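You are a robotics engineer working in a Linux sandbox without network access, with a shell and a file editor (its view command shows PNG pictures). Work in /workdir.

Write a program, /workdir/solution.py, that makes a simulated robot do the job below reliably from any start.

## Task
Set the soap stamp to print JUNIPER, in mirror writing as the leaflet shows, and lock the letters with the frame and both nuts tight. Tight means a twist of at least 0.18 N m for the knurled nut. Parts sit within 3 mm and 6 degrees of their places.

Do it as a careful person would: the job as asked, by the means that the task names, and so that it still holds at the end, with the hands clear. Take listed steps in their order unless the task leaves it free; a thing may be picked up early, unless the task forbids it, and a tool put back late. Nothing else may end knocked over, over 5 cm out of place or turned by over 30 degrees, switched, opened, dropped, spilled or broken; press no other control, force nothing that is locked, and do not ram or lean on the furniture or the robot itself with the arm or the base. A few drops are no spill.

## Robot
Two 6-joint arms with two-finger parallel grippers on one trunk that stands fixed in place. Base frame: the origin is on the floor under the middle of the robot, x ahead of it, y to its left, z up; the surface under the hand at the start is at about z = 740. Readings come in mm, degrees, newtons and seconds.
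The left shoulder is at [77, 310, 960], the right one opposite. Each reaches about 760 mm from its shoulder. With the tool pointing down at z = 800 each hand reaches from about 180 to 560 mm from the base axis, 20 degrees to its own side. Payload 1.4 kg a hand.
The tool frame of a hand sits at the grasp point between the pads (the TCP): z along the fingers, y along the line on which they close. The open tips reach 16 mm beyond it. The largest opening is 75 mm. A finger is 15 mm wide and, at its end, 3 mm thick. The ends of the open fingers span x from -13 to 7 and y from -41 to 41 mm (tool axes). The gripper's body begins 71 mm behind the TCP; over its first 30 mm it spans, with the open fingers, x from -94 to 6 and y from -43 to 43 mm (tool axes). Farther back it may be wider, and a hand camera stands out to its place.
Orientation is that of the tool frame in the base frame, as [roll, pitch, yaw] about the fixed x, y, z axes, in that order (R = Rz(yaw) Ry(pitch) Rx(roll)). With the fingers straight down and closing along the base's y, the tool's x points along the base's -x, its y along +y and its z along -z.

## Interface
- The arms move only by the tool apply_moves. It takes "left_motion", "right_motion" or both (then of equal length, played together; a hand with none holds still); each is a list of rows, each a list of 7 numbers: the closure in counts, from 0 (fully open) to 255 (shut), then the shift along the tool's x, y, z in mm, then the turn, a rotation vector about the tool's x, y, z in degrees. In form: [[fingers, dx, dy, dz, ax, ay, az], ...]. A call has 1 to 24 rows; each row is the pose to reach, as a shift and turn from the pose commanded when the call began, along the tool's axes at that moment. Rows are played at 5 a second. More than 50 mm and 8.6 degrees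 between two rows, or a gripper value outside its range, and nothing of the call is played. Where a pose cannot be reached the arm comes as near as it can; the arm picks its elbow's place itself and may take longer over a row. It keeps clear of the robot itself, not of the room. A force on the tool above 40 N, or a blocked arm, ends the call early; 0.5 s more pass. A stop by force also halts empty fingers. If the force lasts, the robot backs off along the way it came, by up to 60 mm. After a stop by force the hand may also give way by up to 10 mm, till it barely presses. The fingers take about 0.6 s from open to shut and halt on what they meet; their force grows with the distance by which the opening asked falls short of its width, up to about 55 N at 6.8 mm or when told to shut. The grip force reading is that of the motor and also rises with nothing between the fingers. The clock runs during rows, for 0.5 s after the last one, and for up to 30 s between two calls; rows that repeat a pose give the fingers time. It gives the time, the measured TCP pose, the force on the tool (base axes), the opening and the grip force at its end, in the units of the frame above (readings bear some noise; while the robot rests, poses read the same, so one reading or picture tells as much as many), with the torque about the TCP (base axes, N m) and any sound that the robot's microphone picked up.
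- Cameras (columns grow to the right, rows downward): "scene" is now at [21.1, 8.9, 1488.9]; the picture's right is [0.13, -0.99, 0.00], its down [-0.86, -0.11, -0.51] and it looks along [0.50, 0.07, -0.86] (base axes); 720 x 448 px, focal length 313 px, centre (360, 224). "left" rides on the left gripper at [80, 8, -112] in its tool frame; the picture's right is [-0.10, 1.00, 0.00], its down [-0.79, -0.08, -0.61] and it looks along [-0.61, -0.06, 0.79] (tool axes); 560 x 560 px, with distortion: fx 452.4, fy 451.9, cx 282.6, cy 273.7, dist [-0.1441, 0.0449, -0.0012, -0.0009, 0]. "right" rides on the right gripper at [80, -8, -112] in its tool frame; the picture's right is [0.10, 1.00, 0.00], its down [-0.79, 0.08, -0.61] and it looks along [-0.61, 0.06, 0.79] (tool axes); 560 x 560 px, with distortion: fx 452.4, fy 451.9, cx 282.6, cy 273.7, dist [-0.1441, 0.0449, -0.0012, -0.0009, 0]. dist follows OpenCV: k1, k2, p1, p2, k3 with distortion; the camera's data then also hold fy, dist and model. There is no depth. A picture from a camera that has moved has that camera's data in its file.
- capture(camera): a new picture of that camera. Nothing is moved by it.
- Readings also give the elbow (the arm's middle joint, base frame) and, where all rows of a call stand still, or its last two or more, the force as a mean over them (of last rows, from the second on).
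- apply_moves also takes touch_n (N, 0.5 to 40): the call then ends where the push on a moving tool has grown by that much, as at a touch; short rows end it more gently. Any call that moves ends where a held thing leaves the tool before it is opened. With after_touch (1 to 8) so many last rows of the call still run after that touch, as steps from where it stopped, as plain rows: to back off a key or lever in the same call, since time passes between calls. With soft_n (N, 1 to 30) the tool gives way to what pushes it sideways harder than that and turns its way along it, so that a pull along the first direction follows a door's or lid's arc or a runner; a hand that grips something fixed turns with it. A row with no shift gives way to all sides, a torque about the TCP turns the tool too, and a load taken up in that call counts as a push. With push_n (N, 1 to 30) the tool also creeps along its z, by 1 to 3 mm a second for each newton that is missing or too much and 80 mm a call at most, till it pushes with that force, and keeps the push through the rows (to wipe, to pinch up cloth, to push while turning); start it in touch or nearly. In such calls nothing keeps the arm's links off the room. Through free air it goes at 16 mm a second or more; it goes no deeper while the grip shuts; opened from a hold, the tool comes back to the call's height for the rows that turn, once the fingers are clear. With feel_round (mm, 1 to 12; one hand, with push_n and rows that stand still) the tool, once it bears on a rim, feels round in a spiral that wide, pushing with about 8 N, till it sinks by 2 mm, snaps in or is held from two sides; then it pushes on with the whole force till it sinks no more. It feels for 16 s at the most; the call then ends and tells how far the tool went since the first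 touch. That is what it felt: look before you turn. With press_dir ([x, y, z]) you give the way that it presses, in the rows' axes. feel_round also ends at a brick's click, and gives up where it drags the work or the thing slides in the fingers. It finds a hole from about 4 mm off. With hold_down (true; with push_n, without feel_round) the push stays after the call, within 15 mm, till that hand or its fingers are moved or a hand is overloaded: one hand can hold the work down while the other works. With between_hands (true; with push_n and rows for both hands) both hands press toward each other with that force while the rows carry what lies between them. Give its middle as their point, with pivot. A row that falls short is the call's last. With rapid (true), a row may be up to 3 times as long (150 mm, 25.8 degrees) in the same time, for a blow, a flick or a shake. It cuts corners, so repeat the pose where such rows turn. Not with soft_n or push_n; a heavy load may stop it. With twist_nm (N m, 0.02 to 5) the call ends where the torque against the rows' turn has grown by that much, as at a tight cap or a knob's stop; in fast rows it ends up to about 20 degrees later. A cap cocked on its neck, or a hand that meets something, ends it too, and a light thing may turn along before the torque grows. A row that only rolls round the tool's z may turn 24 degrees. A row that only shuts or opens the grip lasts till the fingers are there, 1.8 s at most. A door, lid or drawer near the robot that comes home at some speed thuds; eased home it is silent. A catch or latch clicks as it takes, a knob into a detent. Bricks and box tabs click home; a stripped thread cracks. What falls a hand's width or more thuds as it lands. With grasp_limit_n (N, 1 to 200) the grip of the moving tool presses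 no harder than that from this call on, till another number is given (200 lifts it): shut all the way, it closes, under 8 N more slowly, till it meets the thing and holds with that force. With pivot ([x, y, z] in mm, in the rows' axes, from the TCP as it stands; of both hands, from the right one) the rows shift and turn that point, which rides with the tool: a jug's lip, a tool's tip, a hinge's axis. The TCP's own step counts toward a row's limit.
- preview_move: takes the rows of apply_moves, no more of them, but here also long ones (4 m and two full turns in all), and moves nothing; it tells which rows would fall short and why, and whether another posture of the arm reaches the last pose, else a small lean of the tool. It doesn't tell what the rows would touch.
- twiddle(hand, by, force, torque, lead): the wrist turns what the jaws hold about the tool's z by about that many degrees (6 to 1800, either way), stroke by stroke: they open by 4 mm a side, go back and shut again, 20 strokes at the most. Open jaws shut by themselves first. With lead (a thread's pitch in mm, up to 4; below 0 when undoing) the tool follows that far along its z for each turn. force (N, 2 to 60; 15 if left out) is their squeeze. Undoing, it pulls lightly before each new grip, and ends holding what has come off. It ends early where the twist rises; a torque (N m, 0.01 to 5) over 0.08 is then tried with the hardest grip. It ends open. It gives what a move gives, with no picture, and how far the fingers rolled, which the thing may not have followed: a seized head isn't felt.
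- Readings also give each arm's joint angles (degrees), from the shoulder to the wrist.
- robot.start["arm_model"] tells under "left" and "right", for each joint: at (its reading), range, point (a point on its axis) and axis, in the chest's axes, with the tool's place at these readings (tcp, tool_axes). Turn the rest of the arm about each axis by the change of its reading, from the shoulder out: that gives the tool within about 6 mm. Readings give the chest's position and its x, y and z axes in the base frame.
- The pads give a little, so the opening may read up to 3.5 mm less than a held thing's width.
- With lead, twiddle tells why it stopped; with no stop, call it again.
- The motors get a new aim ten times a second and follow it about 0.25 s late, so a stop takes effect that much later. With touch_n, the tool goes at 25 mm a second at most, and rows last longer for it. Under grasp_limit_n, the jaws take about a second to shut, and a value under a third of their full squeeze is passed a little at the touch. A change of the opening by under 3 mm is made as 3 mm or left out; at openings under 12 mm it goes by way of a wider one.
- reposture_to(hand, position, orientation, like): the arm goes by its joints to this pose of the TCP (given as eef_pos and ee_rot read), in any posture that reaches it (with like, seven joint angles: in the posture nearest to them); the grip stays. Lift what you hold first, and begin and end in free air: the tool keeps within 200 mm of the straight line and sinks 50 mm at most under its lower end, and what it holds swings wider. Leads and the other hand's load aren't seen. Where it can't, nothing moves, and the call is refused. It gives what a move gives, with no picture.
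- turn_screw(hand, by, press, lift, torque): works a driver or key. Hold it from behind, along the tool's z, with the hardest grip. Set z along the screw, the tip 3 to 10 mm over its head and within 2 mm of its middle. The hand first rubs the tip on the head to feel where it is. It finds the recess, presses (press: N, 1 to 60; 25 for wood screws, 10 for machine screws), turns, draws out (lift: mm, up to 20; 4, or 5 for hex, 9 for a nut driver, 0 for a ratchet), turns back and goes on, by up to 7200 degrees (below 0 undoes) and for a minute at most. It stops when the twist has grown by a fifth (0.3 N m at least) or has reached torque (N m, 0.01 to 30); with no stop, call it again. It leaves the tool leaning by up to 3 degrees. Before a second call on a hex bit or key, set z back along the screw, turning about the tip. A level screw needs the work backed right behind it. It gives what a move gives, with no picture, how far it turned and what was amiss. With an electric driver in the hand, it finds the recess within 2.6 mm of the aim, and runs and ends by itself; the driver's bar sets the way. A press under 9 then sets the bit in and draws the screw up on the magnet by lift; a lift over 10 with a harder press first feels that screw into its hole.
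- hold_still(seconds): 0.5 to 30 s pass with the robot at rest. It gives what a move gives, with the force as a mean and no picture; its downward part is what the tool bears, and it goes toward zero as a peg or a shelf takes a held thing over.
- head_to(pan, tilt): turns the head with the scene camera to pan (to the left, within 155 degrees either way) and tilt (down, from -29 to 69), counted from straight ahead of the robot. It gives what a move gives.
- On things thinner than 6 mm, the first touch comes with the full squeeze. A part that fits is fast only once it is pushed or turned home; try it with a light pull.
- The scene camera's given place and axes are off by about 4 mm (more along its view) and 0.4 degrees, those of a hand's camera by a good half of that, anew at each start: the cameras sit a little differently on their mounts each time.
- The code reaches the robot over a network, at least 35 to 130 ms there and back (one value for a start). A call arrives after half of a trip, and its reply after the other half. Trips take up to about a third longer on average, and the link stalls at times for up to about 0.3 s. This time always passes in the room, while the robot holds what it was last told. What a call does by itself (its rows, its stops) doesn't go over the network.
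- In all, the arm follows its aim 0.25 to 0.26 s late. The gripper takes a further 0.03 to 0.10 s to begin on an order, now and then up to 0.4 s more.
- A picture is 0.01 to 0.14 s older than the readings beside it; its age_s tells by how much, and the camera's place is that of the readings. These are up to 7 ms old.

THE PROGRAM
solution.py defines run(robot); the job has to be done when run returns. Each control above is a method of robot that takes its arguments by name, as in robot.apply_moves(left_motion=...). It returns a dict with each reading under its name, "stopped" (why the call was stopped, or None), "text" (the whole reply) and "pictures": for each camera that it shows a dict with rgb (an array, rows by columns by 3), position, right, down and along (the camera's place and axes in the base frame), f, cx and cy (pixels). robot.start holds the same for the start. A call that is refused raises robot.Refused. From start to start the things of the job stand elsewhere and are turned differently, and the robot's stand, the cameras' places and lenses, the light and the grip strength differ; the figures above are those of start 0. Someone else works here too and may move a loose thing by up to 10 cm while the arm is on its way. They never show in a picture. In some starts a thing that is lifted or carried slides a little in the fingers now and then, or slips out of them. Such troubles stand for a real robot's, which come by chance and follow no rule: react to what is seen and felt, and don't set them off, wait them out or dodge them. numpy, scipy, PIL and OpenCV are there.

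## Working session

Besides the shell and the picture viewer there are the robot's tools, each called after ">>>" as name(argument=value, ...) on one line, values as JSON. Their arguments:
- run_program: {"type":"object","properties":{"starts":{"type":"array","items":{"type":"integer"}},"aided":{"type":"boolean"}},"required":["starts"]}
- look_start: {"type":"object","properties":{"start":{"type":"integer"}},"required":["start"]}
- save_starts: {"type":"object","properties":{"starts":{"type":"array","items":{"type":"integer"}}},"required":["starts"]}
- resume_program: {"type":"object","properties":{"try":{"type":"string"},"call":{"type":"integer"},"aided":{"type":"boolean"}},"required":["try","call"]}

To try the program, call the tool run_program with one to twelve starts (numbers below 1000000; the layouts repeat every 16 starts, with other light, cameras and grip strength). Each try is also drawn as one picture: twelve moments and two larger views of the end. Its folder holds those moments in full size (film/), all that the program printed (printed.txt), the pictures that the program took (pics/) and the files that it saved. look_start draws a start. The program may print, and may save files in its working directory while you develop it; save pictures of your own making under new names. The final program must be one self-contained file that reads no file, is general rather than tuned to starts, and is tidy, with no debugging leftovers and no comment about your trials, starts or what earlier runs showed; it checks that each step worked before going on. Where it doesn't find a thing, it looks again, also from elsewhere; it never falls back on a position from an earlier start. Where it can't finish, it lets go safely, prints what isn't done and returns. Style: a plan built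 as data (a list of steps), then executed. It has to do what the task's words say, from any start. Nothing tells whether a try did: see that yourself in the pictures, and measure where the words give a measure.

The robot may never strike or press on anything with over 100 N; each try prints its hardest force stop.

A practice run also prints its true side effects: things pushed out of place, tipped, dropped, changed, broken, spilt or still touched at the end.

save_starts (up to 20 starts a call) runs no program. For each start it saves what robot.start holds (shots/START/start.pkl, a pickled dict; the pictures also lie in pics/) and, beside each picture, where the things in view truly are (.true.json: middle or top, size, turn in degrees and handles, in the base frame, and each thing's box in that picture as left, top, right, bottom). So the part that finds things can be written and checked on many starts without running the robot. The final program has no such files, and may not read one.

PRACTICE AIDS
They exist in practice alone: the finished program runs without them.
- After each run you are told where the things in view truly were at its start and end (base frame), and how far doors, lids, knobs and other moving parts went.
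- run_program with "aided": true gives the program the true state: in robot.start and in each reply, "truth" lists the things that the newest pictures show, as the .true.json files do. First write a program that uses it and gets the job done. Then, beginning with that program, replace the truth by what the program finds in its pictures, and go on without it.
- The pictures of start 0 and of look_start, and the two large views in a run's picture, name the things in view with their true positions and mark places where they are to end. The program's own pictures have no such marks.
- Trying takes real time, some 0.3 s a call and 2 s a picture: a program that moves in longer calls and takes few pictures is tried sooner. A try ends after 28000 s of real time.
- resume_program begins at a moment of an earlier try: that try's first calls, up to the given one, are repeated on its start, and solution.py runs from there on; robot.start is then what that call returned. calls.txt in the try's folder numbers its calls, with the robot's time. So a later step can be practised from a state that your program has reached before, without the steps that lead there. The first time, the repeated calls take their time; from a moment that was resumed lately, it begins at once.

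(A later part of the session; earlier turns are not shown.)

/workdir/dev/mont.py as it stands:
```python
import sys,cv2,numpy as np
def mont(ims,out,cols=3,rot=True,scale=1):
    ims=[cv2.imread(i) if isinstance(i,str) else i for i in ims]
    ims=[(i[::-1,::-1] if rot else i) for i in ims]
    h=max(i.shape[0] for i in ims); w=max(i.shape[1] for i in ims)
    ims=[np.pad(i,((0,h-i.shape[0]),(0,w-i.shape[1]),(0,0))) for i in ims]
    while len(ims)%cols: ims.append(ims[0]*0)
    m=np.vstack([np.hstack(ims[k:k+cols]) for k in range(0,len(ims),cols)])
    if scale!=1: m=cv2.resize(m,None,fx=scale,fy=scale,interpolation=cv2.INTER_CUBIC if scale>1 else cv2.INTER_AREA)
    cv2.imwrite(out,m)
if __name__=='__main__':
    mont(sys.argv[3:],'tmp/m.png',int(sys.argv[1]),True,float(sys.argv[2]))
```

```bash
cd /workdir && cat src/75_lookout.py && cat dev/dbg.py dev/full.py
```

```text
# ----------------------------------------------------------------------------------------------------- looking

WORK_AREA = grid(np.arange(-260, 261, 20), np.arange(-100, 141, 20), [15])


class Lookout:
    """Moves the cameras about and keeps the world up to date. `view` is the latest one from a hand."""

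    def __init__(self, robot):
        self.robot, self.world = robot, World()
        self.calibration, self.planner = self.world.calibration, Planner(self.world)
        self.arms = {side: Arm(robot, side, self.calibration) for side in SIDES}
        self.shots, self.view, self.chance = [], None, np.random.default_rng(0)

    def go(self, arm, q):
        """Takes one arm to these joint angles, with the other one out of the way."""
        for other in self.arms.values():
            if other is not arm:
                self.park(other)
        arm.follow(self.planner.way(arm, q))

    def park(self, arm):
        if abs(arm.q - PARKED).max() > 5:
            arm.follow(self.planner.way(arm, PARKED))

    def overview(self):
        """Finds the board, the holder and the frame with the head's camera."""
        world, calibration = self.world, self.calibration
        for arm in self.arms.values():
            arm.reposture(PARKED) if arm.tool[2, 3] > 900 else self.park(arm)
        for head in [None, (0, 62), (20, 56), (-15, 56), (10, 68)]:
            if head:
                self.robot.head_to(pan=head[0], tilt=head[1])
            view = View(self.robot.capture(camera='scene')['pictures']['scene'])
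            stated, view.pose = view.pose, calibration.camera_pose('scene', view.pose)
            for shape, colour in [(BOARD, 'wood'), (HOLDER, 'red')]:
                match = world.find_large(view, shape, colour, TABLE_Z)
                if match is None:
                    break
                with world.riding_along():
                    calibration.set_landmark(shape, match.pose)
                    calibration.see_landmark(view, view.free, 'scene', stated, shape)
                view.pose = calibration.camera_pose('scene', stated)
            else:
                world.find_frame(view)
                return
        raise Setback('the board and the holder are not in sight')

    def place_picture(self, picture, side, q, width):
        """The view in a hand's picture, placed by the landmarks in it."""
        view, calibration = View(picture), self.calibration
        if width > FULL_WIDTH - 1:
            calibration.see_fingers(view, side, FULL_WIDTH)
        view.pose = calibration.camera_pose(side, q)
        hide_gripper(view, calibration.arm_pose(side, q), width)
        seated = [frame for frame in self.world.all(FRAME) if frame.base is HOLDER]
        free = self.world.unhidden(view, [thing for thing in self.world.things if thing not in seated])
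        calibration.loosen(HOLDER, .08, .04)
        calibration.fade(calibration.PARTS[FRAME][3:], .95)
        with self.world.riding_along():
            shapes = [FRAME, FRAMED_HOLDER, BOARD] if seated else [HOLDER, BOARD]
            view.landmarks = calibration.see_landmarks(view, free, side, q, shapes)
        return view

    def look(self, arm):
        shot = self.robot.capture(camera=arm.side)['pictures'][arm.side], arm.side, arm.q, arm.width
        self.shots = self.shots[-11:] + [shot]
        self.view = self.place_picture(*shot)
        arm.update_load()
        return self.view

    def look_at(self, points, weights, distance, sides=SIDES, liking=None):
        """Looks from a new angle at as many of the points as can be; `liking` rates the camera's places."""
        targets = points[self.chance.choice(len(points), min(12, len(points)), False, weights / sum(weights))]
        options = []
        for side in sides:
            tools, q = self.planner.viewpoints(side, targets, distance)
            cameras = tools @ CAMERA_MOUNT[side]
            x, y, depth = np.moveaxis(act(inv(cameras), points), -1, 0)
            shown = (abs(x) < np.where(y < -.13 * depth, .55, .18) * depth) & (abs(y / depth + .15) < .4) & (depth < 430)
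            novelty = np.min([norm(q - shot[2], axis=1) for shot in self.shots if shot[1] == side]
                             + [np.full(len(q), 60)], 0)
            gain = shown @ weights * novelty / (600 + abs(q - self.arms[side].q).sum(1) + 150 * strain(q))
            gain = gain * (liking(origin(cameras)) if liking else 1)
            options += [(gain[k], side, q[k]) for k in np.argsort(-gain)[:1]]
        if not options:
            raise Setback('there is no point of view within reach')
        _, side, q = max(options, key=lambda option: option[0])
        self.go(self.arms[side], q)
        self.arms[side].set_fingers(FULL_WIDTH)
        return self.look(self.arms[side])

    def survey(self):
        """Shows each hand the board from several sides, which tells its errors, and notes what lies about."""
        self.overview()
        weights = np.where((abs(WORK_AREA[:, :2] - (0, 30)) < (200, 110)).all(1), 1, .5)
        for side in SIDES:
            weights = weights ** .3
            for _ in range(4):
                self.calibration.doubt(.05)
                points = act(self.world.board, WORK_AREA)
                view = self.look_at(points, weights, 310, [side], lambda cameras: cameras[:, 2] - TABLE_Z)
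                weights = weights * np.where(view.shows(points), .4, 1)
        for last in (False, True):
            self.calibration.doubt(0 if last else .05)
            for shot in self.shots[-8:]:
                self.calibration.travelled(shot[1], np.full(6, 90))
                view = self.place_picture(*shot)
                if last:
                    self.world.notice(view)
        for side in SIDES:
            self.calibration.travelled(side, np.full(6, 90))

    def search(self, find, name):
        """Looks about till `find` gives a thing."""
        weights = np.ones(len(WORK_AREA))
        for distance in [310, 310, 280, 280, 250, 250, 220, 220, 220, 220]:
            if find():
                break
            points = act(self.world.board, WORK_AREA)
            view = self.look_at(points, weights, distance)
            self.world.notice(view)
            weights = weights * np.where(view.shows(points), .15, 1)
        if not find():
            raise Setback(f'{name} is not in sight')
        return find()

    def examine(self, thing):
        def shows_faces(cameras):
            toward = unit(act(inv(thing.pose), cameras) - thing.shape.middle)
            return (.1 + np.minimum(abs(toward[:, 1]), .7) + np.clip(toward[:, 2], 0, .7)) ** 3

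        distance = 290 if thing.shape is FRAME else 205
        self.world.notice(self.look_at(thing.centre[None], np.ones(1), distance, liking=shows_faces))

    def identified(self, char):
        """The block with this letter, looked at till it is sure which one it is and which way it faces."""
        for _ in range(10):
            doubtful = self.search(lambda: self.world.block(char), f'letter {char}')[1]
            if doubtful is None:
                break
            self.examine(doubtful)
        return self.search(lambda: self.world.block(char), f'letter {char}')[0]
import pickle, time, os, traceback
cv2.setNumThreads(1)
np.set_printoptions(suppress=True,precision=1,linewidth=190)
LOGF=open('log.txt','w'); STATE={'n':0,'calls':0}
import builtins
def print(*a): log('PRINT',*a); a[0][:3] in('Not','The') and builtins.print(*a)
def log(*a): builtins.print(f"[{STATE['calls']} {STATE.get('t',0):.0f}s]",*a,file=LOGF,flush=True)
class Spy:
    def __init__(s,r): s.r=r; s.start=r.start; s.Refused=r.Refused
    def __getattr__(s,n):
        f=getattr(s.r,n)
        def g(**k):
            x=f(**k); STATE['calls']+=1; STATE['t']=x.get('time_s',STATE.get('t',0)); STATE['last']=x
            if 'truth' in x and n=='capture': STATE['truth']=x['truth']
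            extra={a:b for a,b in x.items() if a not in s.start and a not in('truth','stopped','text')}
            if x.get('stopped') or (extra and n!='capture' and any('mean' not in e and 'allow' not in e for e in extra)): log('  ',n,x.get('stopped'),{a:b for a,b in extra.items() if 'mean' not in a and 'allow' not in a})
            return x
        return g
def overlay(v,items,name):
    im=cv2.resize(v.rgb[:500,:,::-1],None,fx=2,fy=2,interpolation=cv2.INTER_CUBIC)
    for sh,T in items:
        P=sh.outline(origin(inv(T)@v.pose)[None])[0]
        for a,b in zip(v.project(act(T,P[:,:3]-P[:,3:]*.2))*2+.5,v.project(act(T,P[:,:3]+P[:,3:]*.2))*2+.5):
            cv2.line(im,tuple((a*16).clip(-1e5,1e5).astype(int)),tuple((b*16).clip(-1e5,1e5).astype(int)),(0,255,0),1,cv2.LINE_AA,4)
    cv2.imwrite(name,im,[cv2.IMWRITE_JPEG_QUALITY,88])
SHN={LETTER:'letter',NUT:'nut',FRAME:'frame',BOARD:'board',HOLDER:'holder'}
def show(job,v):
    w=job.world; overlay(v,[(BOARD,w.board),(HOLDER,w.holder)]+[(t.shape,t.pose) for t in w.things],f"v{v.call:04d}.jpg")
def snap(job):
    w=job.world
    return dict(mean=w.calibration.mean.copy(),spread=w.calibration.spread.copy(),things=[(SHN[t.shape],t.pose,t.score,t.evidence,SHN[t.base]) for t in w.things],
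        arms={s:(a.motors,a.slack,a.width,a.closure,a.aim,w.things.index(a.load) if a.load in w.things else None,a.held) for s,a in job.arms.items()},truth=STATE.get('truth'),row=[w.things.index(t) for t in getattr(job,'row',[])],nuts={e:w.things.index(t) for e,t in getattr(job,'nuts',{}).items()})
def truth(key):
    T=STATE.get('truth',[]); return [(t['name'][:8],t['centre'],t.get('yaw'),t.get('tilt')) for t in T if any(k in t['name'] for k in key.split(','))]
def name(t): return ALPHABET[t.evidence.max(1).argmax()] if t.shape is LETTER else SHN[t.shape]
def true_of(t):
    T=[x for x in STATE.get('truth',[]) if SHN[t.shape] in x['name']]
    if not T: return ''
    x=min(T,key=lambda x:norm(x['centre']-t.centre)); return f"true:{x['name'][7]} d{t.centre-x['centre']} z{x['centre'][2]:.0f} yaw{x.get('yaw')} tilt{x.get('tilt')}"
def wrap(cls,n,before=None,after=None):
    f=getattr(cls,n)
    def g(*a,**k):
        s=before(*a,**k) if before else None
        r=f(*a,**k)
        if after: after(s,r,*a,**k)
        return r
    setattr(cls,n,g)
def rel(t): return untwist(inv(STATE['job'].world.holder)@t.pose)
wrap(Lookout,'__init__',lambda s,r:STATE.update(job=s))
def _b(job,pic,side,q,width):
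    if 'call' not in pic: pic['call']=STATE['calls']
    pickle.dump(dict(snap(job),shot=(dict(pic,rgb=None),side,q,width)),open(f"s{pic['call']:04d}.pkl",'wb'))
def _a(s,v,job,pic,side,q,width):
    v.call=pic['call']; show(job,v); L=[(round(float(m.edges),2),round(float(m.shown),2)) for m in v.landmarks.values()]
    if STATE['calls']<40 or any(e<.55 and s>.15 for e,s in L): log('  look',v.call,side,L,job.calibration.mean[58:64])
wrap(Lookout,'place_picture',_b,_a)
def _a(s,r,w,v,held=None):
    show(STATE['job'],v)
    for t in s:
        if t not in w.things: log('  lost',name(t),t.centre)
    for t in w.things:
        if t not in s: log('  new',name(t),t.centre,'tilt %.0f score %.0f'%(tilt_of(t.pose),t.score))
wrap(World,'notice',lambda w,*a:list(w.things),_a)
wrap(Handler,'pick',lambda j,t,m:log('pick',name(t),t.centre,'tilt %.0f'%tilt_of(t.pose),m.side,'blind %.1f'%blindness(t.pose@m.grasp),act(m.grasp,PINCH),m.width,'lean %.0f'%(180-tilt_of(t.pose@m.grasp)),'direct' if m.stopover is None else untwist(m.stopover)),
     lambda s,r,j,t,m:log('  picked' if r else '  PICK FAILED',j.arms[m.side].width))
def _a(s,v,j,arm): show(j,j.view); log('  in hand %.2f'%STATE['m'].edges,rel(arm.load),'slip',untwist(about(-PINCH,arm.held@inv(s)))[[0,2,4]],true_of(arm.load))
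wrap(Handler,'look_at_load',lambda j,arm:arm.held,_a)
wrap(Handler,'set_down',lambda j,arm,w:arm.load,lambda t,r,j,arm,w:log('  set down',t.centre,'tilt %.0f'%tilt_of(t.pose),t in j.world.things,true_of(t)))
def _a(s,r,arm,*a,**k):
    if arm.load and abs(rel(arm.load)[1])<15 and rel(arm.load)[2]<48: log('     ',rel(arm.load))
wrap(Arm,'send',None,_a)
def _a(s,r,j,i): log('SET',WORD[i],rel(j.row[i])[:1],[x[1] for x in truth('holder')],true_row(),'cpu %.0f'%time.process_time())
def true_row():
    T={t['name']:t for t in STATE.get('truth',[])}; h=T.get('type holder')
    if not h: return ''
    H=inv(shift(*h['centre'][:2],740)@turn('z',h['yaw']))
    return ' '.join('%s%s/%s'%(t['name'][7:9].strip(),act(H,t['centre']).round().astype(int),t.get('tilt')) for t in STATE['truth'] if any(k in t['name'] for k in('letter','nut','frame')) and (abs(act(H,t['centre'])[:2])<(85,28)).all())
wrap(Job,'add_letter',None,_a)
wrap(Job,'nut_offset',None,lambda s,r,j,n:(show(j,j.view),log('  nut offset %.1f'%r,true_of(n))))
wrap(Job,'run_down',None,lambda s,r,j,e:log('RUN DOWN',e,truth('holder')))
wrap(Job,'tighten',lambda j,e,t:STATE.update(tw=[]),lambda s,r,j,e,t:log('TIGHT',e,len(STATE['tw']),' '.join('%d'%round(100*x) for x in STATE.pop('tw')[-24:-1])))
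wrap(Arm,'send',None,lambda s,r,arm,*a,**k:'tw' in STATE and arm.closure==255 and STATE['tw'].append(arm.moment[2]))
wrap(Job,'put_on_frame',None,lambda s,r,j:log('FRAMED',truth('holder'),true_row()))
wrap(Job,'look_at_holder',None,lambda s,r,j:log('  holder look',untwist(j.world.holder)[[0,1,5]],truth('holder,board')))
_go=glyph_offset; _ie=ink_evidence; _sh=sight_in_hand
def ink_evidence(*a): STATE['e']=_ie(*a); return STATE['e']
def glyph_offset(v,T,c):
    r=_go(v,T,c); e=STATE['e'].max(2); own=e[ALPHABET.index(c),0]; e[ALPHABET.index(c),0 if c not in 'NI' else slice(None)]=0
    log('   glyph',c,*r,'%.2f/%.2f'%(own,e.max())); return r
def sight_in_hand(*a): STATE['m']=_sh(*a); return STATE['m']
wrap(Setback,'__init__',lambda s,*a:log('SETBACK',*a))
def restore(robot,path):
    d=pickle.load(open('/workdir/runs/'+path,'rb')); job=Job(robot); w=job.world; S={v:k for k,v in SHN.items()}
    w.calibration.mean,w.calibration.spread=d['mean'],d['spread']; w.things+=[Thing(S[a],b,c,e,S[f]) for a,b,c,e,f in d['things']]
    for s,(m,sl,wd,cl,aim,ld,held) in d['arms'].items():
        a=job.arms[s]; a.slack,a.closure,a.aim,a.held=sl,cl,aim,held; a.load=None if ld is None else w.things[ld]
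    job.row=[w.things[k] for k in d['row']]; job.nuts={e:w.things[k] for e,k in d['nuts'].items()}
    return job
_run=run
def run(robot):
    if 160<=int(os.getcwd().split('start')[-1].split('_')[0])<320:
        del PLAN[2:9]; Job.set_letters.__defaults__; _sl=Job.set_letters; Job.set_letters=lambda j,n:_sl(j,0)
    try: _run(Spy(robot))
    except Exception: log('CRASH',traceback.format_exc()[-900:])
    log('END cpu %.0f'%time.process_time())
```

```bash
cd /workdir && for s in 0 2 5; do echo == $s; grep -h "TIGHT\|SETBACK\|nut offset\|FAILED\|FRAMED\|END\|RUN DOWN" runs/023_start$s/log.txt | cut -c1-170; done
```

```text
== 0
[297 595s]   nut offset -0.1 true:  d[ 2.7 -2.2  1.9] z784 yaw179.0 tilt0
[368 788s]   nut offset -0.1 true:  d[ 3.4 -1.3  1.8] z778 yaw137.0 tilt0
[388 829s]   nut offset 0.4 true:  d[ 2.8 -2.   1.9] z784 yaw95.0 tilt0
[481 1049s]   nut offset -0.1 true:  d[ 2.8 -1.6  1.8] z778 yaw79.0 tilt0
[587 1184s]   nut offset -0.7 true:  d[ 3.5 -1.8  1.8] z778 yaw74.0 tilt0
[587 1184s]   nut offset 0.2 true:  d[ 2.9 -1.8  1.8] z778 yaw17.0 tilt0
[588 1190s] END cpu 144
== 2
[277 568s]   nut offset 0.1 true:  d[1.6 2.9 1.9] z784 yaw8.0 tilt0
[355 762s]   nut offset -0.9 true:  d[1.2 3.8 1.8] z778 yaw-28.0 tilt0
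[376 800s]   nut offset -0.2 true:  d[1.9 3.6 1.9] z784 yaw8.0 tilt0
[468 1010s]   nut offset 0.3 true:  d[2.9 2.7 1.8] z778 yaw-25.0 tilt0
[573 1130s]   nut offset -0.2 true:  d[1.5 2.8 1.8] z778 yaw-101.0 tilt0
[573 1130s]   nut offset -0.2 true:  d[2.3 2.8 1.8] z778 yaw-72.0 tilt0
[574 1135s] END cpu 119
== 5
[309 630s]   nut offset -0.6 true:  d[10.   1.6  1.9] z784 yaw39.0 tilt0
[393 838s]   nut offset -0.3 true:  d[10.8  0.6  1.8] z778 yaw10.0 tilt0
[411 876s]   nut offset -0.4 true:  d[9.4 1.4 1.9] z784 yaw-15.0 tilt0
[482 1068s]   nut offset -0.2 true:  d[9.1 1.3 1.8] z778 yaw-60.0 tilt0
[573 1177s]   nut offset -0.6 true:  d[10.1  1.6  1.8] z778 yaw-70.0 tilt0
[573 1177s]   nut offset 0.1 true:  d[9.  1.6 1.8] z778 yaw-83.0 tilt0
[575 1185s] END cpu 140
```

```bash
cd /workdir && grep -n "SET \|SETBACK\|PRINT" runs/023_start3/log.txt | cut -c1-140 | head -40
```

```text
56:[45 125s] SET J [36.6] [[574.0, 161.0, 760.0]] j[37  0 26]/0 cpu 51
73:[69 166s] SET U [25.4] [[574.0, 161.0, 760.0]] j[37  0 26]/0 u[25 -1 26]/0 cpu 55
90:[91 205s] SET N [13.4] [[574.0, 161.0, 760.0]] j[37  0 26]/0 u[25  0 26]/0 n[13  0 26]/0 cpu 59
107:[113 238s] SET I [1.] [[574.0, 161.0, 760.0]] j[37  0 26]/0 u[25 -1 26]/0 n[13  0 26]/0 i[ 1  0 26]/0 cpu 63
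124:[135 274s] SET P [-11.] [[574.0, 161.0, 760.0]] j[37  0 26]/0 u[25 -1 26]/0 n[13  0 26]/0 i[ 1  0 26]/0 p[-11  -1  26]/0 cpu 66
133:[168 348s] SETBACK there is no place to set it down
134:[168 348s] PRINT set letter E: there is no place to set it down
135:[170 352s] SETBACK there is no place to set it down
136:[170 352s] PRINT set letter E: there is no place to set it down
137:[172 354s] SETBACK there is no place to set it down
138:[172 354s] PRINT set letter E: there is no place to set it down
139:[174 356s] SETBACK there is no place to set it down
140:[174 356s] PRINT set letter E: there is no place to set it down
141:[176 359s] SETBACK there is no place to set it down
142:[176 359s] PRINT set letter E: there is no place to set it down
143:[178 361s] SETBACK there is no place to set it down
144:[178 361s] PRINT set letter E: there is no place to set it down
145:[180 364s] SETBACK there is no place to set it down
146:[180 364s] PRINT take the hands away: there is no place to set it down
147:[182 366s] SETBACK there is no place to set it down
148:[182 366s] PRINT take the hands away: there is no place to set it down
149:[184 368s] SETBACK there is no place to set it down
150:[184 368s] PRINT take the hands away: there is no place to set it down
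151:[186 371s] SETBACK there is no place to set it down
152:[186 371s] PRINT take the hands away: there is no place to set it down
153:[188 373s] SETBACK there is no place to set it down
154:[188 373s] PRINT take the hands away: there is no place to set it down
155:[190 376s] SETBACK there is no place to set it down
156:[190 376s] PRINT take the hands away: there is no place to set it down
157:[190 376s] PRINT Not done: set letter E; set letter R; put the frame over the letters; start the first nut; run the first nut down; star
```

```bash
cd /workdir && sed -n 124,133p runs/023_start3/log.txt | cut -c1-220; sed -n 136,170p runs/023_start3/calls.txt | cut -c1-100 | head -5; ls runs/023_start3 | grep "^v01[3-9]"; cat dev/m.py; cat dev/rv.py
```

```text
[135 274s] SET P [-11.] [[574.0, 161.0, 760.0]] j[37  0 26]/0 u[25 -1 26]/0 n[13  0 26]/0 i[ 1  0 26]/0 p[-11  -1  26]/0 cpu 66
[144 294s]   look 144 right [(0.53, 0.2), (0.9, 0.7)] [455.6 140.4 -89.6 575.3 161.8 -92.5]
[144 294s] pick E [484.  -81.9 750.7] tilt 101 right blind 0.0 [ 0. -5.  9.] 12 lean 11 [ 479.3    2.2  760.8  -58.2 -100.7   83. ]
[151 310s]   picked 11.2
[153 313s]   in hand 0.83 [160.9 -89.   56.2 -36.1 122.2 -97. ] slip [ 0.4  0.  -1.9] true:e d[ 1.  -0.1  0.4] z793 yaw120.0 tilt102
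[157 320s]   set down [468.3  -3.2 758.7] tilt 101 True true:e d[ 1.3 -0.2 -0.3] z759 yaw119.0 tilt101
[157 320s] pick E [468.3  -3.2 758.7] tilt 101 left blind 0.0 [ 0. -5. 16.] 12 lean 41 [419.5 160.8 747.8   0.    0.  180. ]
[166 344s]   picked 10.8
[168 348s]   in hand 0.55 [  -6.1 -155.6   40.7  -31.4   30.3  -83.8] slip [ 3.7  3.5 28.9] true:e d[ 1.1  2.6 -4.7] z795 yaw-179.0 tilt11
[168 348s] SETBACK there is no place to set it down
136 279.4 s apply_moves
137 283.8 s apply_moves
138 283.9 s capture
139 287.2 s apply_moves
140 287.3 s capture
v0132.jpg
v0135.jpg
v0138.jpg
v0140.jpg
v0142.jpg
v0144.jpg
v0148.jpg
v0153.jpg
v0157.jpg
v0163.jpg
v0168.jpg
# m.py run cols "x0,y0,x1,y1" scale ids...
import sys,cv2,glob; sys.path.insert(0,'/workdir/dev')
from mont import mont
x0,y0,x1,y1=map(int,sys.argv[3].split(',')); ims=[]
for k in sys.argv[5:]:
    r=sys.argv[1]
    if ':' in k: s,k=k.split(':'); r=r+'_start'+s
    else: r+='*'
    f=min(glob.glob(f'/workdir/runs/{r}/v*.jpg'),key=lambda f:abs(int(f[-8:-4])-int(k)+.1)); im=cv2.imread(f)[y0:y1,x0:x1].copy(); cv2.putText(im,f.split('start')[1][:-4],(4,20),0,.7,(0,255,255),2); ims.append(im)
mont(ims,'/workdir/tmp/m.png',int(sys.argv[2]),False,float(sys.argv[4]))
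# replay helpers
import os; os.environ['OPENBLAS_NUM_THREADS']='1'
from sol import *
import pickle,glob,sys,time
from mont import mont
np.set_printoptions(suppress=True,precision=2,linewidth=170)
S={'letter':LETTER,'nut':NUT,'frame':FRAME,'board':BOARD,'holder':HOLDER}
def calls(run): return [int(f[-8:-4]) for f in sorted(glob.glob(f'/workdir/runs/{run}/s[0-9]*.pkl'))]
def load(run,c,place=True):
    d=pickle.load(open(f'/workdir/runs/{run}/s{c:04d}.pkl','rb')); w=World(); n=len(d['mean']); w.calibration.mean[:n],w.calibration.spread[:n,:n]=d['mean'],d['spread']
    w.things=[Thing(S[a],b,sc,e,S[f]) for a,b,sc,e,f in d['things']]; pic,side,q,width=d['shot']
    f=sorted([x for x in glob.glob(f'/workdir/runs/{run}/pics/*.png') if 'scene' not in x and '/000_' not in x],key=lambda x:int(x.split('/')[-1].split('_')[0]))[calls(run).index(c)]; assert side in f; pic['rgb']=cv2.imread(f)[:,:,::-1].copy()
    L=Job.__new__(Job); L.world=w; L.calibration=w.calibration; L.planner=Planner(w); d['job']=L
    v=L.place_picture(pic,side,q,width) if place else None
    d['side']=side; d['tool']=w.calibration.arm_pose(side,q); a=d['arms'][side]; d['load']=None if a[5] is None else w.things[a[5]]; d['held']=a[6]
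    return w,v,d
def crop(v,p,r=45,items=(),k=3):
    u=v.project(p).round().astype(int); im=cv2.resize(cv2.getRectSubPix(v.rgb[:,:,::-1].copy(),(2*r+1,2*r+1),tuple(u.astype(float))),None,fx=k,fy=k,interpolation=cv2.INTER_CUBIC)
    for n,(sh,T) in enumerate(items):
        P=sh.outline(origin(inv(T)@v.pose)[None])[0]
        for a,b in zip(*[(v.project(act(T,P[:,:3]+s*P[:,3:]*.25))-u+r+.5)*k-.5 for s in(-1,1)]): cv2.line(im,tuple((a*16).astype(int)),tuple((b*16).astype(int)),[(0,255,0),(255,0,255),(255,255,0)][n%3],1,cv2.LINE_AA,4)
    return im
```

```bash
cd /workdir && cat src/50_world.py
```

```text
# ------------------------------------------------------------------------------------------------------- world

def sphere(step):
    """Rotations that turn each of many directions of a part upward."""
    return np.array([turn('y', tilt) @ turn('z', spin) for tilt in np.arange(0, 181, step)
                     for spin in np.linspace(0, 180, max(1, round(180 / step * math.sin(math.radians(tilt)))), False)])


GRAZE = 2.0  # the board counts as that much lower, since a fingertip may graze it
HEADINGS = turn('z', np.arange(0, 360, 12))
RESTING = {LETTER: np.r_[pairs(HEADINGS[:15], [np.eye(4), DOWN]), pairs(HEADINGS, [turn('y', 90), turn('x', 101)])],
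           NUT: np.r_[turn('y', [0, 180]), HEADINGS @ turn('y', 90)]}
ANY_WAY = {LETTER: pairs(HEADINGS, np.r_[sphere(22.5), pairs(turn('y', [16, 28]), HEADINGS[:15])]), NUT: inv(np.r_[sphere(15), sphere(15) @ turn('z', 180)])}


@dataclass(eq=False)
class Thing:
    """A letter block, a nut or the frame, as last seen. It is `missed` if the last look did not confirm it."""
    shape: Shape
    pose: np.ndarray
    score: float = 0
    evidence: np.ndarray = field(default_factory=lambda: np.zeros((len(ALPHABET), 2)))
    base: Shape = BOARD
    missed: bool = False

    @property
    def centre(self):
        return act(self.pose, self.shape.middle)

    def moved_to(self, T):
        """Takes the new pose, of its look-alikes the one that is nearest to the old."""
        twins = T @ turn('z', np.arange(0, 360, 2 if self.shape is NUT else 180))
        self.pose = twins[np.argmax((twins[:, :3, :3] * self.pose[:3, :3]).sum((1, 2)))]


def convincing(shape, match):
    colours = match.colours
    if shape is LETTER:
        return match.edges > .42 and colours['brass'] > .2 and match.score > 90 * match.shown
    if shape is NUT:
        return match.edges > .35 and colours['grey'] > .4 and match.score > 70 * match.shown
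    return match.edges > .45 and colours['blue'] > .6


class World:
    """What is known of the table, and the means to find things in a picture."""

    def __init__(self):
        self.calibration = Calibration()
        self.things = []

    @property
    def board(self):
        return self.calibration.landmark(BOARD)

    @property
    def holder(self):
        return self.calibration.landmark(HOLDER)

    def all(self, shape):
        return [thing for thing in self.things if thing.shape is shape]

    @contextlib.contextmanager
    def riding_along(self):
        """Keeps the things in their places relative to the board or the holder while those are placed anew."""
        before = {shape: inv(self.calibration.landmark(shape)) for shape in (BOARD, HOLDER)}
        yield
        for thing in self.things:
            thing.pose = self.calibration.landmark(thing.base) @ before[thing.base] @ thing.pose

    def forget(self, thing):
        self.things = [other for other in self.things if other is not thing]

    def loose(self, shape):
        return [thing for thing in self.all(shape) if thing.base is BOARD]

    def block(self, char):
        """The likeliest block with this letter, and a block that needs a closer look to be sure of that, if any."""
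        blocks, column = self.all(LETTER), ALPHABET.index(char)
        scores = np.array([thing.evidence.max(1) - np.median(thing.evidence.max(1)) for thing in blocks]
                          + [np.zeros(len(ALPHABET))] * (len(ALPHABET) - len(blocks)))

        def assigned():
            rows, columns = linear_sum_assignment(scores, maximize=True)
            return rows[columns == column][0], scores[rows, columns].sum()

        row, total = assigned()
        if row >= len(blocks):
            return None
        thing, scores[row, column] = blocks[row], -100
        rival, second = assigned()
        facing = thing.evidence[column] @ (1, -1)
        if facing < 0:
            thing.pose, thing.evidence = thing.pose @ turn('z', 180), thing.evidence[:, ::-1]
        if abs(facing) < .25 and char not in REVERSIBLE:
            return thing, thing
        if total - second < .5:
            return thing, min([thing] + blocks[rival:rival + 1], key=lambda block: block.evidence.max())
        return thing, None

    def in_work_area(self, points):
        local = act(inv(self.board), points)
        return (abs(local[..., 0]) < 330) & (local[..., 1] > -112) & (local[..., 1] < 162)

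    def levels_under(self, point):
        """The heights of the surfaces on which a thing about here can rest."""
        def over(T, half, margin):
            return (abs(act(inv(T), point)[:2]) < np.add(half, margin)).all()

        levels = [0.] * (not over(self.board, BOARD_HALF, 0)) + [BOARD_TOP] * int(over(self.board, BOARD_HALF, 6))
        return TABLE_Z + np.array(levels + [POCKET_FLOOR, HOLDER_TOP] * int(over(self.holder, (85, 28), 4)))

    def clearance(self, points, ignored=None, enough=12):
        """For each cloud in a stack of point clouds, its distance from everything but the ignored thing."""
        gaps = np.minimum(points[..., 2] - TABLE_Z, enough)
        solids = [(ROBOT, np.eye(4)), (LEAFLET, self.board @ LEAFLET_ON_BOARD), (SIDELINES, self.board),
                  (BOARD, self.board @ shift(z=-GRAZE)), (HOLDER, self.holder)]
        for shape, T in solids + [(thing.shape, thing.pose) for thing in self.things if thing is not ignored]:
            corners = act(T, shape.corners())
            near = points[..., 2] < corners[:, 2].max() + enough
            near[near] = ((points[near] > corners.min(0) - enough) & (points[near] < corners.max(0) + enough)).all(-1)
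            if near.any():
                gaps[near] = np.minimum(gaps[near], shape.distance(act(inv(T), points[near])))
        return gaps.min(-1)

    def unhidden(self, view, things):
        free = view.free
        for thing in things:
            free = view.covered(free, act(thing.pose, thing.shape.corners()))
        return free

    def find_large(self, view, shape, colour, level):
        """The board, the holder or the frame, by a patch of its colour."""
        patch = view.colours[colour] * view.free - view.colours['brass'] > .4
        count, labels, stats, centres = cv2.connectedComponentsWithStats(patch.astype(np.uint8), connectivity=4)
        spot = shape.paints[colour][:, :3].mean(0)
        least = {BOARD: 15000, HOLDER: 150, FRAME: 1000}[shape]
        matches = []
        for label in range(1, count):
            place = view.on_level(centres[label], level + spot[2])
            area = stats[label, cv2.CC_STAT_AREA] * (norm(place - origin(view.pose)) / view.focal) ** 2
            if least < area < 20 * least and norm(place[:2]) < 900 and (shape is BOARD or self.in_work_area(place)):
                guesses = shift(*place) @ turn('z', np.arange(-180, 180 if shape is HOLDER else 0, 3)) @ shift(*-spot)
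                for seen in search(view, view.free, shape, inv(view.pose) @ guesses, 35, 2):
                    T = self.lowered(view, shape, view.pose @ seen, level)
                    matches.append(refine(view, view.free, shape, T, [10, 10, 1, .1, .1, 5]))
        return max((m for m in matches if m.edges > .3 and m.colours[colour] > .5), key=lambda m: m.score, default=None)

    def find_frame(self, view):
        if not self.all(FRAME):
            match = self.find_large(view, FRAME, 'blue', TABLE_Z + RAIL_TOP)
            if match and match.shown > .7:
                self.things.append(Thing(FRAME, match.pose))

    @staticmethod
    def lowered(view, shape, T, level):
        """The pose T, slid along the line of sight till the part's underside is at that level."""
        centre = act(T, shape.middle)
        height = centre[2] - act(T, shape.corners())[:, 2].min()
        return shift(*view.on_level(view.project(centre), level + height) - centre) @ T

    def fits(self, view, free, shape, centre, reach, attitudes, spreads):
        """Refined poses from the few most promising of these attitudes."""
        guesses, starts = shift(*centre) @ attitudes @ shift(*-shape.middle), []
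        for T in view.pose @ search(view, free, shape, inv(view.pose) @ guesses, reach, 30):
            if len(starts) < 4 and not any(alike(shape, T, other, 4, 15) for other in starts):
                starts.append(T)
        return [refine(view, free, shape, self.lowered(view, shape, T, level), spreads)
                for T in starts for level in self.levels_under(act(T, shape.middle))]

    def sight(self, view, free, shape, centre, reach):
        """The likeliest pose of a small part that is seen about where `centre` is."""
        def best(matches):
            leaders = sorted(matches, key=lambda m: -m.score)[:3]
            for match in leaders if shape is LETTER else []:
                match.score += 25 * read_letter(view, free, match.pose).max()
            return max(leaders, key=lambda m: m.score)

        flat = best(self.fits(view, free, shape, centre, reach, RESTING[shape], [5, 5, .6, .4, .4, 8]))
        from_edge = (abs(act(inv(self.board) @ flat.pose, shape.middle)[:2]) - BOARD_HALF).max()
        if flat.score < 40 or flat.edges > .7 and abs(from_edge) > 15:
            return flat
        leaning = best(self.fits(view, free, shape, centre, reach, ANY_WAY[shape], [5, 5, 3, 8, 8, 10]))
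        return leaning if leaning.score > flat.score + 12 else flat

    def interest(self, view, shape):
        """A map of the picture that is high where such a part may be."""
        if shape is LETTER:
            return view.colours['brass']
        off_board = view.covered(np.ones_like(view.free), act(self.board, BOARD.corners()[1:8:2]), 1)
        grey = view.colours['grey']
        edges = np.hypot(*view.grain) - np.hypot(*(blur(image, 10) for image in view.grain))
        return grey * np.maximum(1 - off_board, 2 * np.maximum(edges, 0))

    def detect(self, view, shape, known):
        """All parts of that shape in the picture, other than the known things."""
        found = []
        free = view.covered(self.unhidden(view, known), act(self.holder, HOLDER.corners()) * (shape is NUT))
        corners = act(self.board, grid([-330, 330], [-112, 162], [0, 12]))
        left = self.interest(view, shape) * (1 - view.covered(np.ones_like(free), corners))
        for _ in range(12 if shape is LETTER else 5):
            scale = view.focal / (view.pose[2, 3] - TABLE_Z)
            heat = blur(left * cv2.erode(free, np.ones((5, 5), np.uint8)), 6 * scale)
            pixel = np.array(cv2.minMaxLoc(heat)[3], float)
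            if heat.max() < (.3 if shape is LETTER else .25):
                break
            centre = view.on_level(pixel, TABLE_Z + 16)
            match = self.sight(view, free, shape, centre, 9 if shape is LETTER else 14)
            centre = act(match.pose, shape.middle)
            if convincing(shape, match) and self.in_work_area(centre):
                found.append(match)
                free = view.covered(free, act(match.pose, shape.corners()))
            left = cv2.circle(left, tuple(pixel.astype(int)), round(11 * scale), 0, -1)
        return found

    def revisit(self, view, thing):
        """Places a thing anew if the picture shows its place well, and forgets it when it is missed a second time."""
        shape, free = thing.shape, self.unhidden(view, [other for other in self.things if other is not thing])
        far = norm(thing.centre - origin(view.pose))
        if far > 450 or judge(view, free, shape, thing.pose).shown < (.4 if shape is FRAME else .7):
            return
        if shape is FRAME:
            match = sight_frame(view, free, thing.pose)
        else:
            match = refine(view, free, shape, thing.pose, [3, 3, .3, .3, .3, 5])
            if match.edges < .68 or match.score < .8 * thing.score or not thing.score:
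                match = max(match, self.sight(view, free, shape, thing.centre, 10), key=lambda m: m.score)
        if not convincing(shape, match):
            if thing.missed or match.score < 20:
                self.forget(thing)
            thing.missed = True
        elif alike(shape, match.pose, thing.pose, 10, 15) or match.score > .75 * thing.score:
            thing.moved_to(match.pose)
            thing.score, thing.missed = match.score, False
            if shape is LETTER:
                thing.evidence = thing.evidence + read_letter(view, free, thing.pose)
        else:
            thing.score, thing.missed = .75 * thing.score, True

    def notice(self, view, held=None):
        """Brings all loose things in the picture up to date."""
        for thing in self.things:
            if thing.base is BOARD and thing is not held:
                self.revisit(view, thing)
        self.find_frame(view)
        for shape in (LETTER, NUT):
            for match in self.detect(view, shape, self.things):
                thing = Thing(shape, match.pose, match.score)
                if match.shown > .8 and all(norm(thing.centre - other.centre) > 11 for other in self.all(shape)):
                    if shape is LETTER:
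                        thing.evidence = read_letter(view, view.free, thing.pose)
                    self.things.append(thing)


def alike(shape, A, B, mm, degrees):
    """Whether two poses of a part look the same to within these bounds."""
    agree = (A[:3, :3] * B[:3, :3]).sum(0)
    return (norm(act(A, shape.middle) - act(B, shape.middle)) < mm
            and min(agree[2], 1 if shape is NUT else abs(agree[0])) > math.cos(math.radians(degrees)))


def squared(shape, T, direction):
    """The pose T, turned about the part's middle till its nearest face lies square to the direction."""
    normal = direction @ T[:3, :3]
    face = normal * ((1, 1, 0) if shape is NUT and abs(normal[2]) < .7 else abs(normal) == abs(normal).max())
    return about(act(T, shape.middle), swing(T[:3, :3] @ face, direction)) @ T


def clamped(shape, held):
    """The pose in the tool's frame that a part takes when the pads centre it and square it up."""
    return shift(y=-act(held, shape.middle)[1]) @ squared(shape, held, (0, 1, 0))


def sight_frame(view, free, T):
    """The best match of the frame near the pose T: lying as it did, or else at any height and slant."""
    def best(guesses, spreads):
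        starts = view.pose @ search(view, free, FRAME, inv(view.pose) @ guesses, 12, 3)
        return max((refine(view, free, FRAME, start, spreads) for start in starts), key=lambda match: match.score)

    headings = T @ turn('z', np.arange(-6, 7, 1.5))
    same = best(headings, [5, 5, 4, .5, .5, 4])
    if same.edges > .7:
        return same
    slants = pairs(pairs(shift(z=np.arange(-15, 16, 5)), turn('y', np.arange(-9, 10, 4.5))), turn('x', [-20, 0, 20]))
    other = best(pairs(headings[::2], slants), [5, 5, 5, 10, 4, 4])
    return other if other.score > 1.1 * same.score else same


def sight_in_hand(view, shape, tool, held):
    """The best match of a held part, which may have slid and turned between the pads."""
    def fitted(T):
        return refine(view, view.free, shape, tool @ clamped(shape, inv(tool) @ T), [1.2, .4, 1.2, .6, 4, .6], tool)

    best = fitted(tool @ held)
    for angles, reach in [(np.arange(-40, 41, 2.5), 7), (np.arange(0, 360, 4), 15)]:
        slips = inv(view.pose) @ tool @ about(PINCH, turn('y', angles)) @ held
        other = max((fitted(view.pose @ seen) for seen in search(view, view.free, shape, slips, reach, 3)),
                    key=lambda match: match.score)
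        best = other if other.score > 1.08 * best.score else best
        if best.edges > .55:
            break
    return best


def hide_gripper(view, tool, width):
    for side in (-1, 1):
        for lower, upper in itertools.pairwise(finger_sections(width, side)):
            view.free = view.covered(view.free, act(tool, lower + upper), 3)
    view.free = view.covered(view.free, act(tool, grid([-94, 6], [-width / 2 - 34, width / 2 + 34], [-57, -80])), 3)
    view.free[round(view.project(act(tool, (6, 0, -70)))[1]):] = 0
```

```bash
cd /workdir && python3 dev/m.py 023 3 320,160,820,660 0.8 3:157 3:163 3:168 && cat src/20_shapes.py | sed -n 1,400p | grep -n "" | sed -n 95,268p | cut -d: -f2-
```

```text
        for x, z0, z1, radius in self.posts:
            count = max(3, round((z1 - z0) / self.spacing))
            toward = np.arctan2(eyes[:, 1], eyes[:, 0] - x)
            aside = np.arccos(np.minimum(1, radius / np.hypot(eyes[:, 0] - x, eyes[:, 1])))
            for sign, part in grid([-1, 1], (np.arange(count) + .75) / (count + .5)):
                piece = np.tile([x, 0, z0 + part * (z1 - z0), 0, 0, (z1 - z0) / count], (len(eyes), 1))
                piece[:, :2] += radius * np.c_[np.cos(toward + sign * aside), np.sin(toward + sign * aside)]
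                pieces.append(piece[:, None])
        pieces = np.concatenate(pieces, 1)
        which, index = np.nonzero(~self.hides(pieces[..., :3], eyes))
        return pieces[which, index], which


BOARD_HALF, BOARD_TOP, RAIL_TOP = np.array([190, 59.9]), 7.8, 15.0
HOLDER_TOP, POCKET_FLOOR, POCKET_HALF = 19.0, 14.0, np.array([43.6, 12.6])
STUD_X, STUD_TOP = 68.0, 41.0
FRAME_SEAT, FRAME_THICKNESS, NUT_RADIUS, NUT_HEIGHT = 19.7, 8.0, 12.7, 20.0
FRAME_TOP, THREAD_START, THREAD_PITCH = FRAME_SEAT + FRAME_THICKNESS, 33.9, 1.0
RAILS = shift(0, 31, RAIL_TOP)


def board_shape():
    shape, (x, y) = Shape(6, BOARD_TOP), BOARD_HALF
    shape.box(-x, x, -y, y, 0, BOARD_TOP).cage(x, y, .6, BOARD_TOP)
    shape.patches = [('warmth', grid(np.linspace(-x, x, 9), [-y, y], [.6, BOARD_TOP]))]
    for rail in (-55, 55):
        shape.box(rail - 4, rail + 4, 7, 55, 0, RAIL_TOP)
    shape.paint('wood', grid(np.linspace(2 - x, x - 2, 20), np.linspace(2 - y, y - 2, 6), [BOARD_TOP]), (0, 0, 4000))
    shape.paint('bare', np.r_[grid(np.linspace(-x, x, 24), [-y - 5, y + 5], [4]),
                              grid([-x - 5, x + 5], np.linspace(-y, y, 8), [4])], (0, 0, 4000))
    return shape


def holder_shape(framed):
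    shape, deck = Shape(4, HOLDER_TOP), FRAME_TOP if framed else HOLDER_TOP
    shape.box(-85, 85, -28, 28, 0, POCKET_FLOOR).walls(85, 28, *POCKET_HALF, 0, HOLDER_TOP)
    shape.cage(85, 28, 2.5, HOLDER_TOP - .1)
    shape.patches = [('warmth', np.r_[grid([-40, 40], [-28.4, -22], [HOLDER_TOP + .4]), grid([-40, 40], [-28.4], [6])])]
    shape.edges = shape.edges[(abs(shape.edges[:, :3] - (0, -28, HOLDER_TOP)) > (40, 1, 1)).any(1)]
    shape.rectangle(40, -28.4, -22, HOLDER_TOP + .4)
    for a, b in itertools.pairwise([(-40, HOLDER_TOP), (-40, 6), (40, 6), (40, HOLDER_TOP)]):
        shape.line((a[0], -28.4, a[1]), (b[0], -28.4, b[1]))
    if framed:
        shape.box(-83, 83, -19, 19, 0, deck)
    else:
        shape.cage(*POCKET_HALF, POCKET_FLOOR, HOLDER_TOP)
    for x in (-STUD_X, STUD_X):
        shape.posts.append((x, deck, STUD_TOP, 2.9))
        shape.ring(x, STUD_TOP, 2.4)
    shape.paint('red', grid(np.linspace(-38, 38, 20), [-25], [HOLDER_TOP + .4]), (0, 0, 2000))
    return shape


def frame_shape():
    shape = Shape(4, FRAME_THICKNESS / 2)
    shape.walls(82, 18, 44.2, 10.3, 0, FRAME_THICKNESS)
    shape.cage(82, 18, 0, FRAME_THICKNESS)
    shape.cage(44.2, 10.3, 0, FRAME_THICKNESS)
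    for x in (-STUD_X, STUD_X):
        shape.ring(x, FRAME_THICKNESS, 3.7)
    shape.paint('blue', grid(np.linspace(-79, 79, 20), [-14, 14], [FRAME_THICKNESS]), (0, 0, 3000))
    return shape


def letter_shape():
    shape = Shape(3, 12.5)
    shape.box(-6, 6, -12, 12, 0, 5.7).box(-6, 6, -9, 9, 0, 21.7).box(-4, 4, -6.8, 6.8, 21, 25)
    profile = [(-12, 0), (12, 0), (12, 5.7), (9, 5.7), (9, 21.7), (-9, 21.7), (-9, 5.7), (-12, 5.7)]
    for y, z in profile:
        shape.line((-5.9, y, z), (5.9, y, z))
    for s in (-1, 1):
        shape.loop([(s * 5.9, y, z) for y, z in profile])
        shape.paint('brass', grid([s * 6], [-6, 0, 6], [8.5, 14, 19]), (s * 288, 0, 0))
        shape.paint('brass', grid([s * 6], [-9, -3, 3, 9], [3]), (s * 140, 0, 0))
        shape.paint('brass', grid([-4, 4], [s * 9], [8.5, 14, 19]), (0, s * 192, 0))
        shape.paint('brass', grid([-3, 3], [s * 12], [3]), (0, s * 70, 0))
        shape.paint('brass', grid([-3, 3], [s * 10.5], [5.7]), (0, 0, 36))
    shape.paint('brass', grid([-3, 3], [-9, -3, 3, 9], [0]), (0, 0, -288))
    shape.paint('brass', grid([-4.5, 4.5], [-7.5, -2.5, 2.5, 7.5], [21.7]), (0, 0, 216))
    shape.paint('plain', grid([-3, 0, 3], [-8, -4, 0, 4, 8], [0]), (0, 0, -400))
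    shape.paint('ink', grid([-3.2, 0, 3.2], [-6, -3, 0, 3, 6], [25]), (0, 0, 400))
    for s in (-1, 1):
        shape.paint('plain', grid([s * 6], [-6, -2, 2, 6], [4, 8, 12, 16]), (s * 400, 0, 0))
        shape.paint('ink', grid([s * 4], [-5, -2.5, 0, 2.5, 5], [23.7]), (s * 150, 0, 0))
        shape.paint('ink', grid([-3, 0, 3], [s * 6.8], [23.7]), (0, s * 100, 0))
    return shape


def nut_shape():
    shape = Shape(2.2, 12)
    shape.posts += [(0, 8.3, NUT_HEIGHT, NUT_RADIUS), (0, 0, 8.3, 6.4)]
    for z, radius in [(NUT_HEIGHT, NUT_RADIUS), (8.3, NUT_RADIUS), (8.3, 6.4), (0, 6.4), (0, 3.25), (NUT_HEIGHT, 3.25)]:
        shape.ring(0, z, radius)
    spokes = turn('z', np.arange(0, 360, 30))[:, :3, 0]
    for z, rim, s in [(NUT_HEIGHT, NUT_HEIGHT, 1), (0, 8.3, -1)]:
        shape.paint('ink', spokes[::2] * 1.8 + (0, 0, z), (0, 0, s * 150))
        shape.paint('grey', spokes * 9.5 + (0, 0, rim), (0, 0, s * 450))
    for spoke in spokes:
        shape.paint('grey', spoke * NUT_RADIUS + grid([0], [0], [11, 17]), spoke * 15)
    for spoke in turn('z', np.arange(0, 360, 10))[:, :3, 0]:
        shape.paint('ribs', spoke * NUT_RADIUS + grid([0], [0], [12.5, 16]), spoke * 36)
    return shape


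BOARD, FRAME, LETTER, NUT = board_shape(), frame_shape(), letter_shape(), nut_shape()
HOLDER, FRAMED_HOLDER = holder_shape(False), holder_shape(True)

STROKES = {
    'J': [[(.75, 1), (.75, -.75), (.3, -1.05), (-.5, -1.05), (-.95, -.72), (-.95, -.35)]],
    'U': [[(-1, 1), (-1, -.72), (-.45, -1.05), (.45, -1.05), (1, -.72), (1, 1)]],
    'N': [[(-1, -1), (-1, 1), (1, -1), (1, 1)]],
    'I': [[(0, -1), (0, 1)], [(-.6, 1), (.6, 1)], [(-.6, -1), (.6, -1)]],
    'P': [[(-1, -1), (-1, 1), (.4, 1), (1, .7), (1, .15), (.4, -.12), (-1, -.12)]],
    'E': [[(1, 1), (-1, 1), (-1, -1), (1, -1)], [(-1, 0), (.55, 0)]],
    'R': [[(-1, -1), (-1, 1), (.4, 1), (1, .72), (1, .3), (.4, 0), (-1, 0)], [(0, 0), (1.1, -1)]],
    'A': [[(-1.1, -1), (0, 1), (1.1, -1)], [(-.65, -.3), (.65, -.3)]],
    'L': [[(-1, 1), (-1, -1), (1, -1)]],
}
ALPHABET, REVERSIBLE = list(STROKES), 'NI'


def ink_points(char):
    """Points that fill a block's raised mirror letter and the readable labels on its ends."""
    def traced(strokes, size):
        nib = turn('z', np.arange(0, 360, 60))[:, :2, 0] * .5
        lines = [np.linspace(a, b, int(norm(b - a) / .4) + 2) for stroke in strokes
                 for a, b in itertools.pairwise(np.multiply(stroke, size))]
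        return np.unique((np.vstack(lines)[:, None] + nib).reshape(-1, 2) // .3, axis=0) * .3 + .15

    top = traced(STROKES[char], (-3.4, 6.1))
    label = traced(STROKES[char][:1 if char == 'I' else None], (2.7, 3.8))
    return np.vstack([np.insert(top, 2, z, axis=1) for z in np.linspace(22, 25, 5)]
                     + [np.insert(label + (0, 14.8), 1, -9, axis=1) * (s, s, 1) for s in (1, -1)])


INK = [ink_points(char) for char in ALPHABET]
BLANK_LETTER = Shape(3, 12.5)
BLANK_LETTER.boxes = LETTER.boxes[:2]

# Room that is kept free: the robot's plate and pedestals, what stands beside the board, and the leaflet behind it.
ROBOT = Shape(0, 0).box(-200, 175, -470, 470, 700, 870).box(-20, 140, 220, 380, 800, 1060)
ROBOT.box(-20, 140, -380, -220, 800, 1060)
SIDELINES = Shape(0, 0).box(245, 500, -60, 300, 0, 30).box(-500, -280, -80, 350, 0, 46).box(-500, -240, 170, 350, 0, 30)
LEAFLET, LEAFLET_ON_BOARD = Shape(0, 0).box(-230, 230, 0, 200, -20, 340), shift(y=170) @ turn('x', -36)

# Sections through a finger along the tool's z: (z, least x, greatest x, thickness).
FINGER = [(16, -5.5, 6, 3), (-11, -29, 6, 7.7), (-42, -56, 6, 24), (-58, -94, 6, 28)]
FINGER_OUTLINE = [(-24, .45, -4.6), (-5.4, .2, 15.7), (6, .2, 15.7), (6, 3, 15.7), (6, 7.7, -11), (6, 10.8, -18.7)]
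PINCH = np.array([-.5, 0, 10.5])


def finger_sections(width, side):
    return [[(x0, side * width / 2, z), (x1, side * width / 2, z), (x1, side * (width / 2 + thickness), z),
             (x0, side * (width / 2 + thickness), z)] for z, x0, x1, thickness in FINGER]


@functools.cache
def hand_points(*widths):
    """Points on the edges of the fingers at these openings, and of the gripper's body, wrist and camera."""
    shape = Shape(9, 0)
    for x, z, half_x, half_y, height in [(-44, -80, 54, max(widths) / 2 + 35, 24), (-44, -215, 38, 38, 135),
                                         (88, -140, 21, 28, 36)]:
        cage = Shape(9, 0)
        cage.cage(half_x, half_y, z, z + height)
        shape.edges = np.vstack([shape.edges, cage.edges + (x, 0, 0, 0, 0, 0)])
    shape.line((80, 0, -112), (45, 0, -50))
    for width, side in itertools.product(widths, (-1, 1)):
        sections = finger_sections(width, side)
        for shape.spacing, (upper, lower) in zip((9, 6, 2.5), itertools.pairwise(sections[::-1])):
            for a, b in zip(upper, lower):
                shape.line(a, b)
        shape.loop(sections[0])
        shape.edges = np.vstack([shape.edges, np.pad(sections[0], [(0, 0), (0, 3)])])
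    return shape.edges[:, :3]
```

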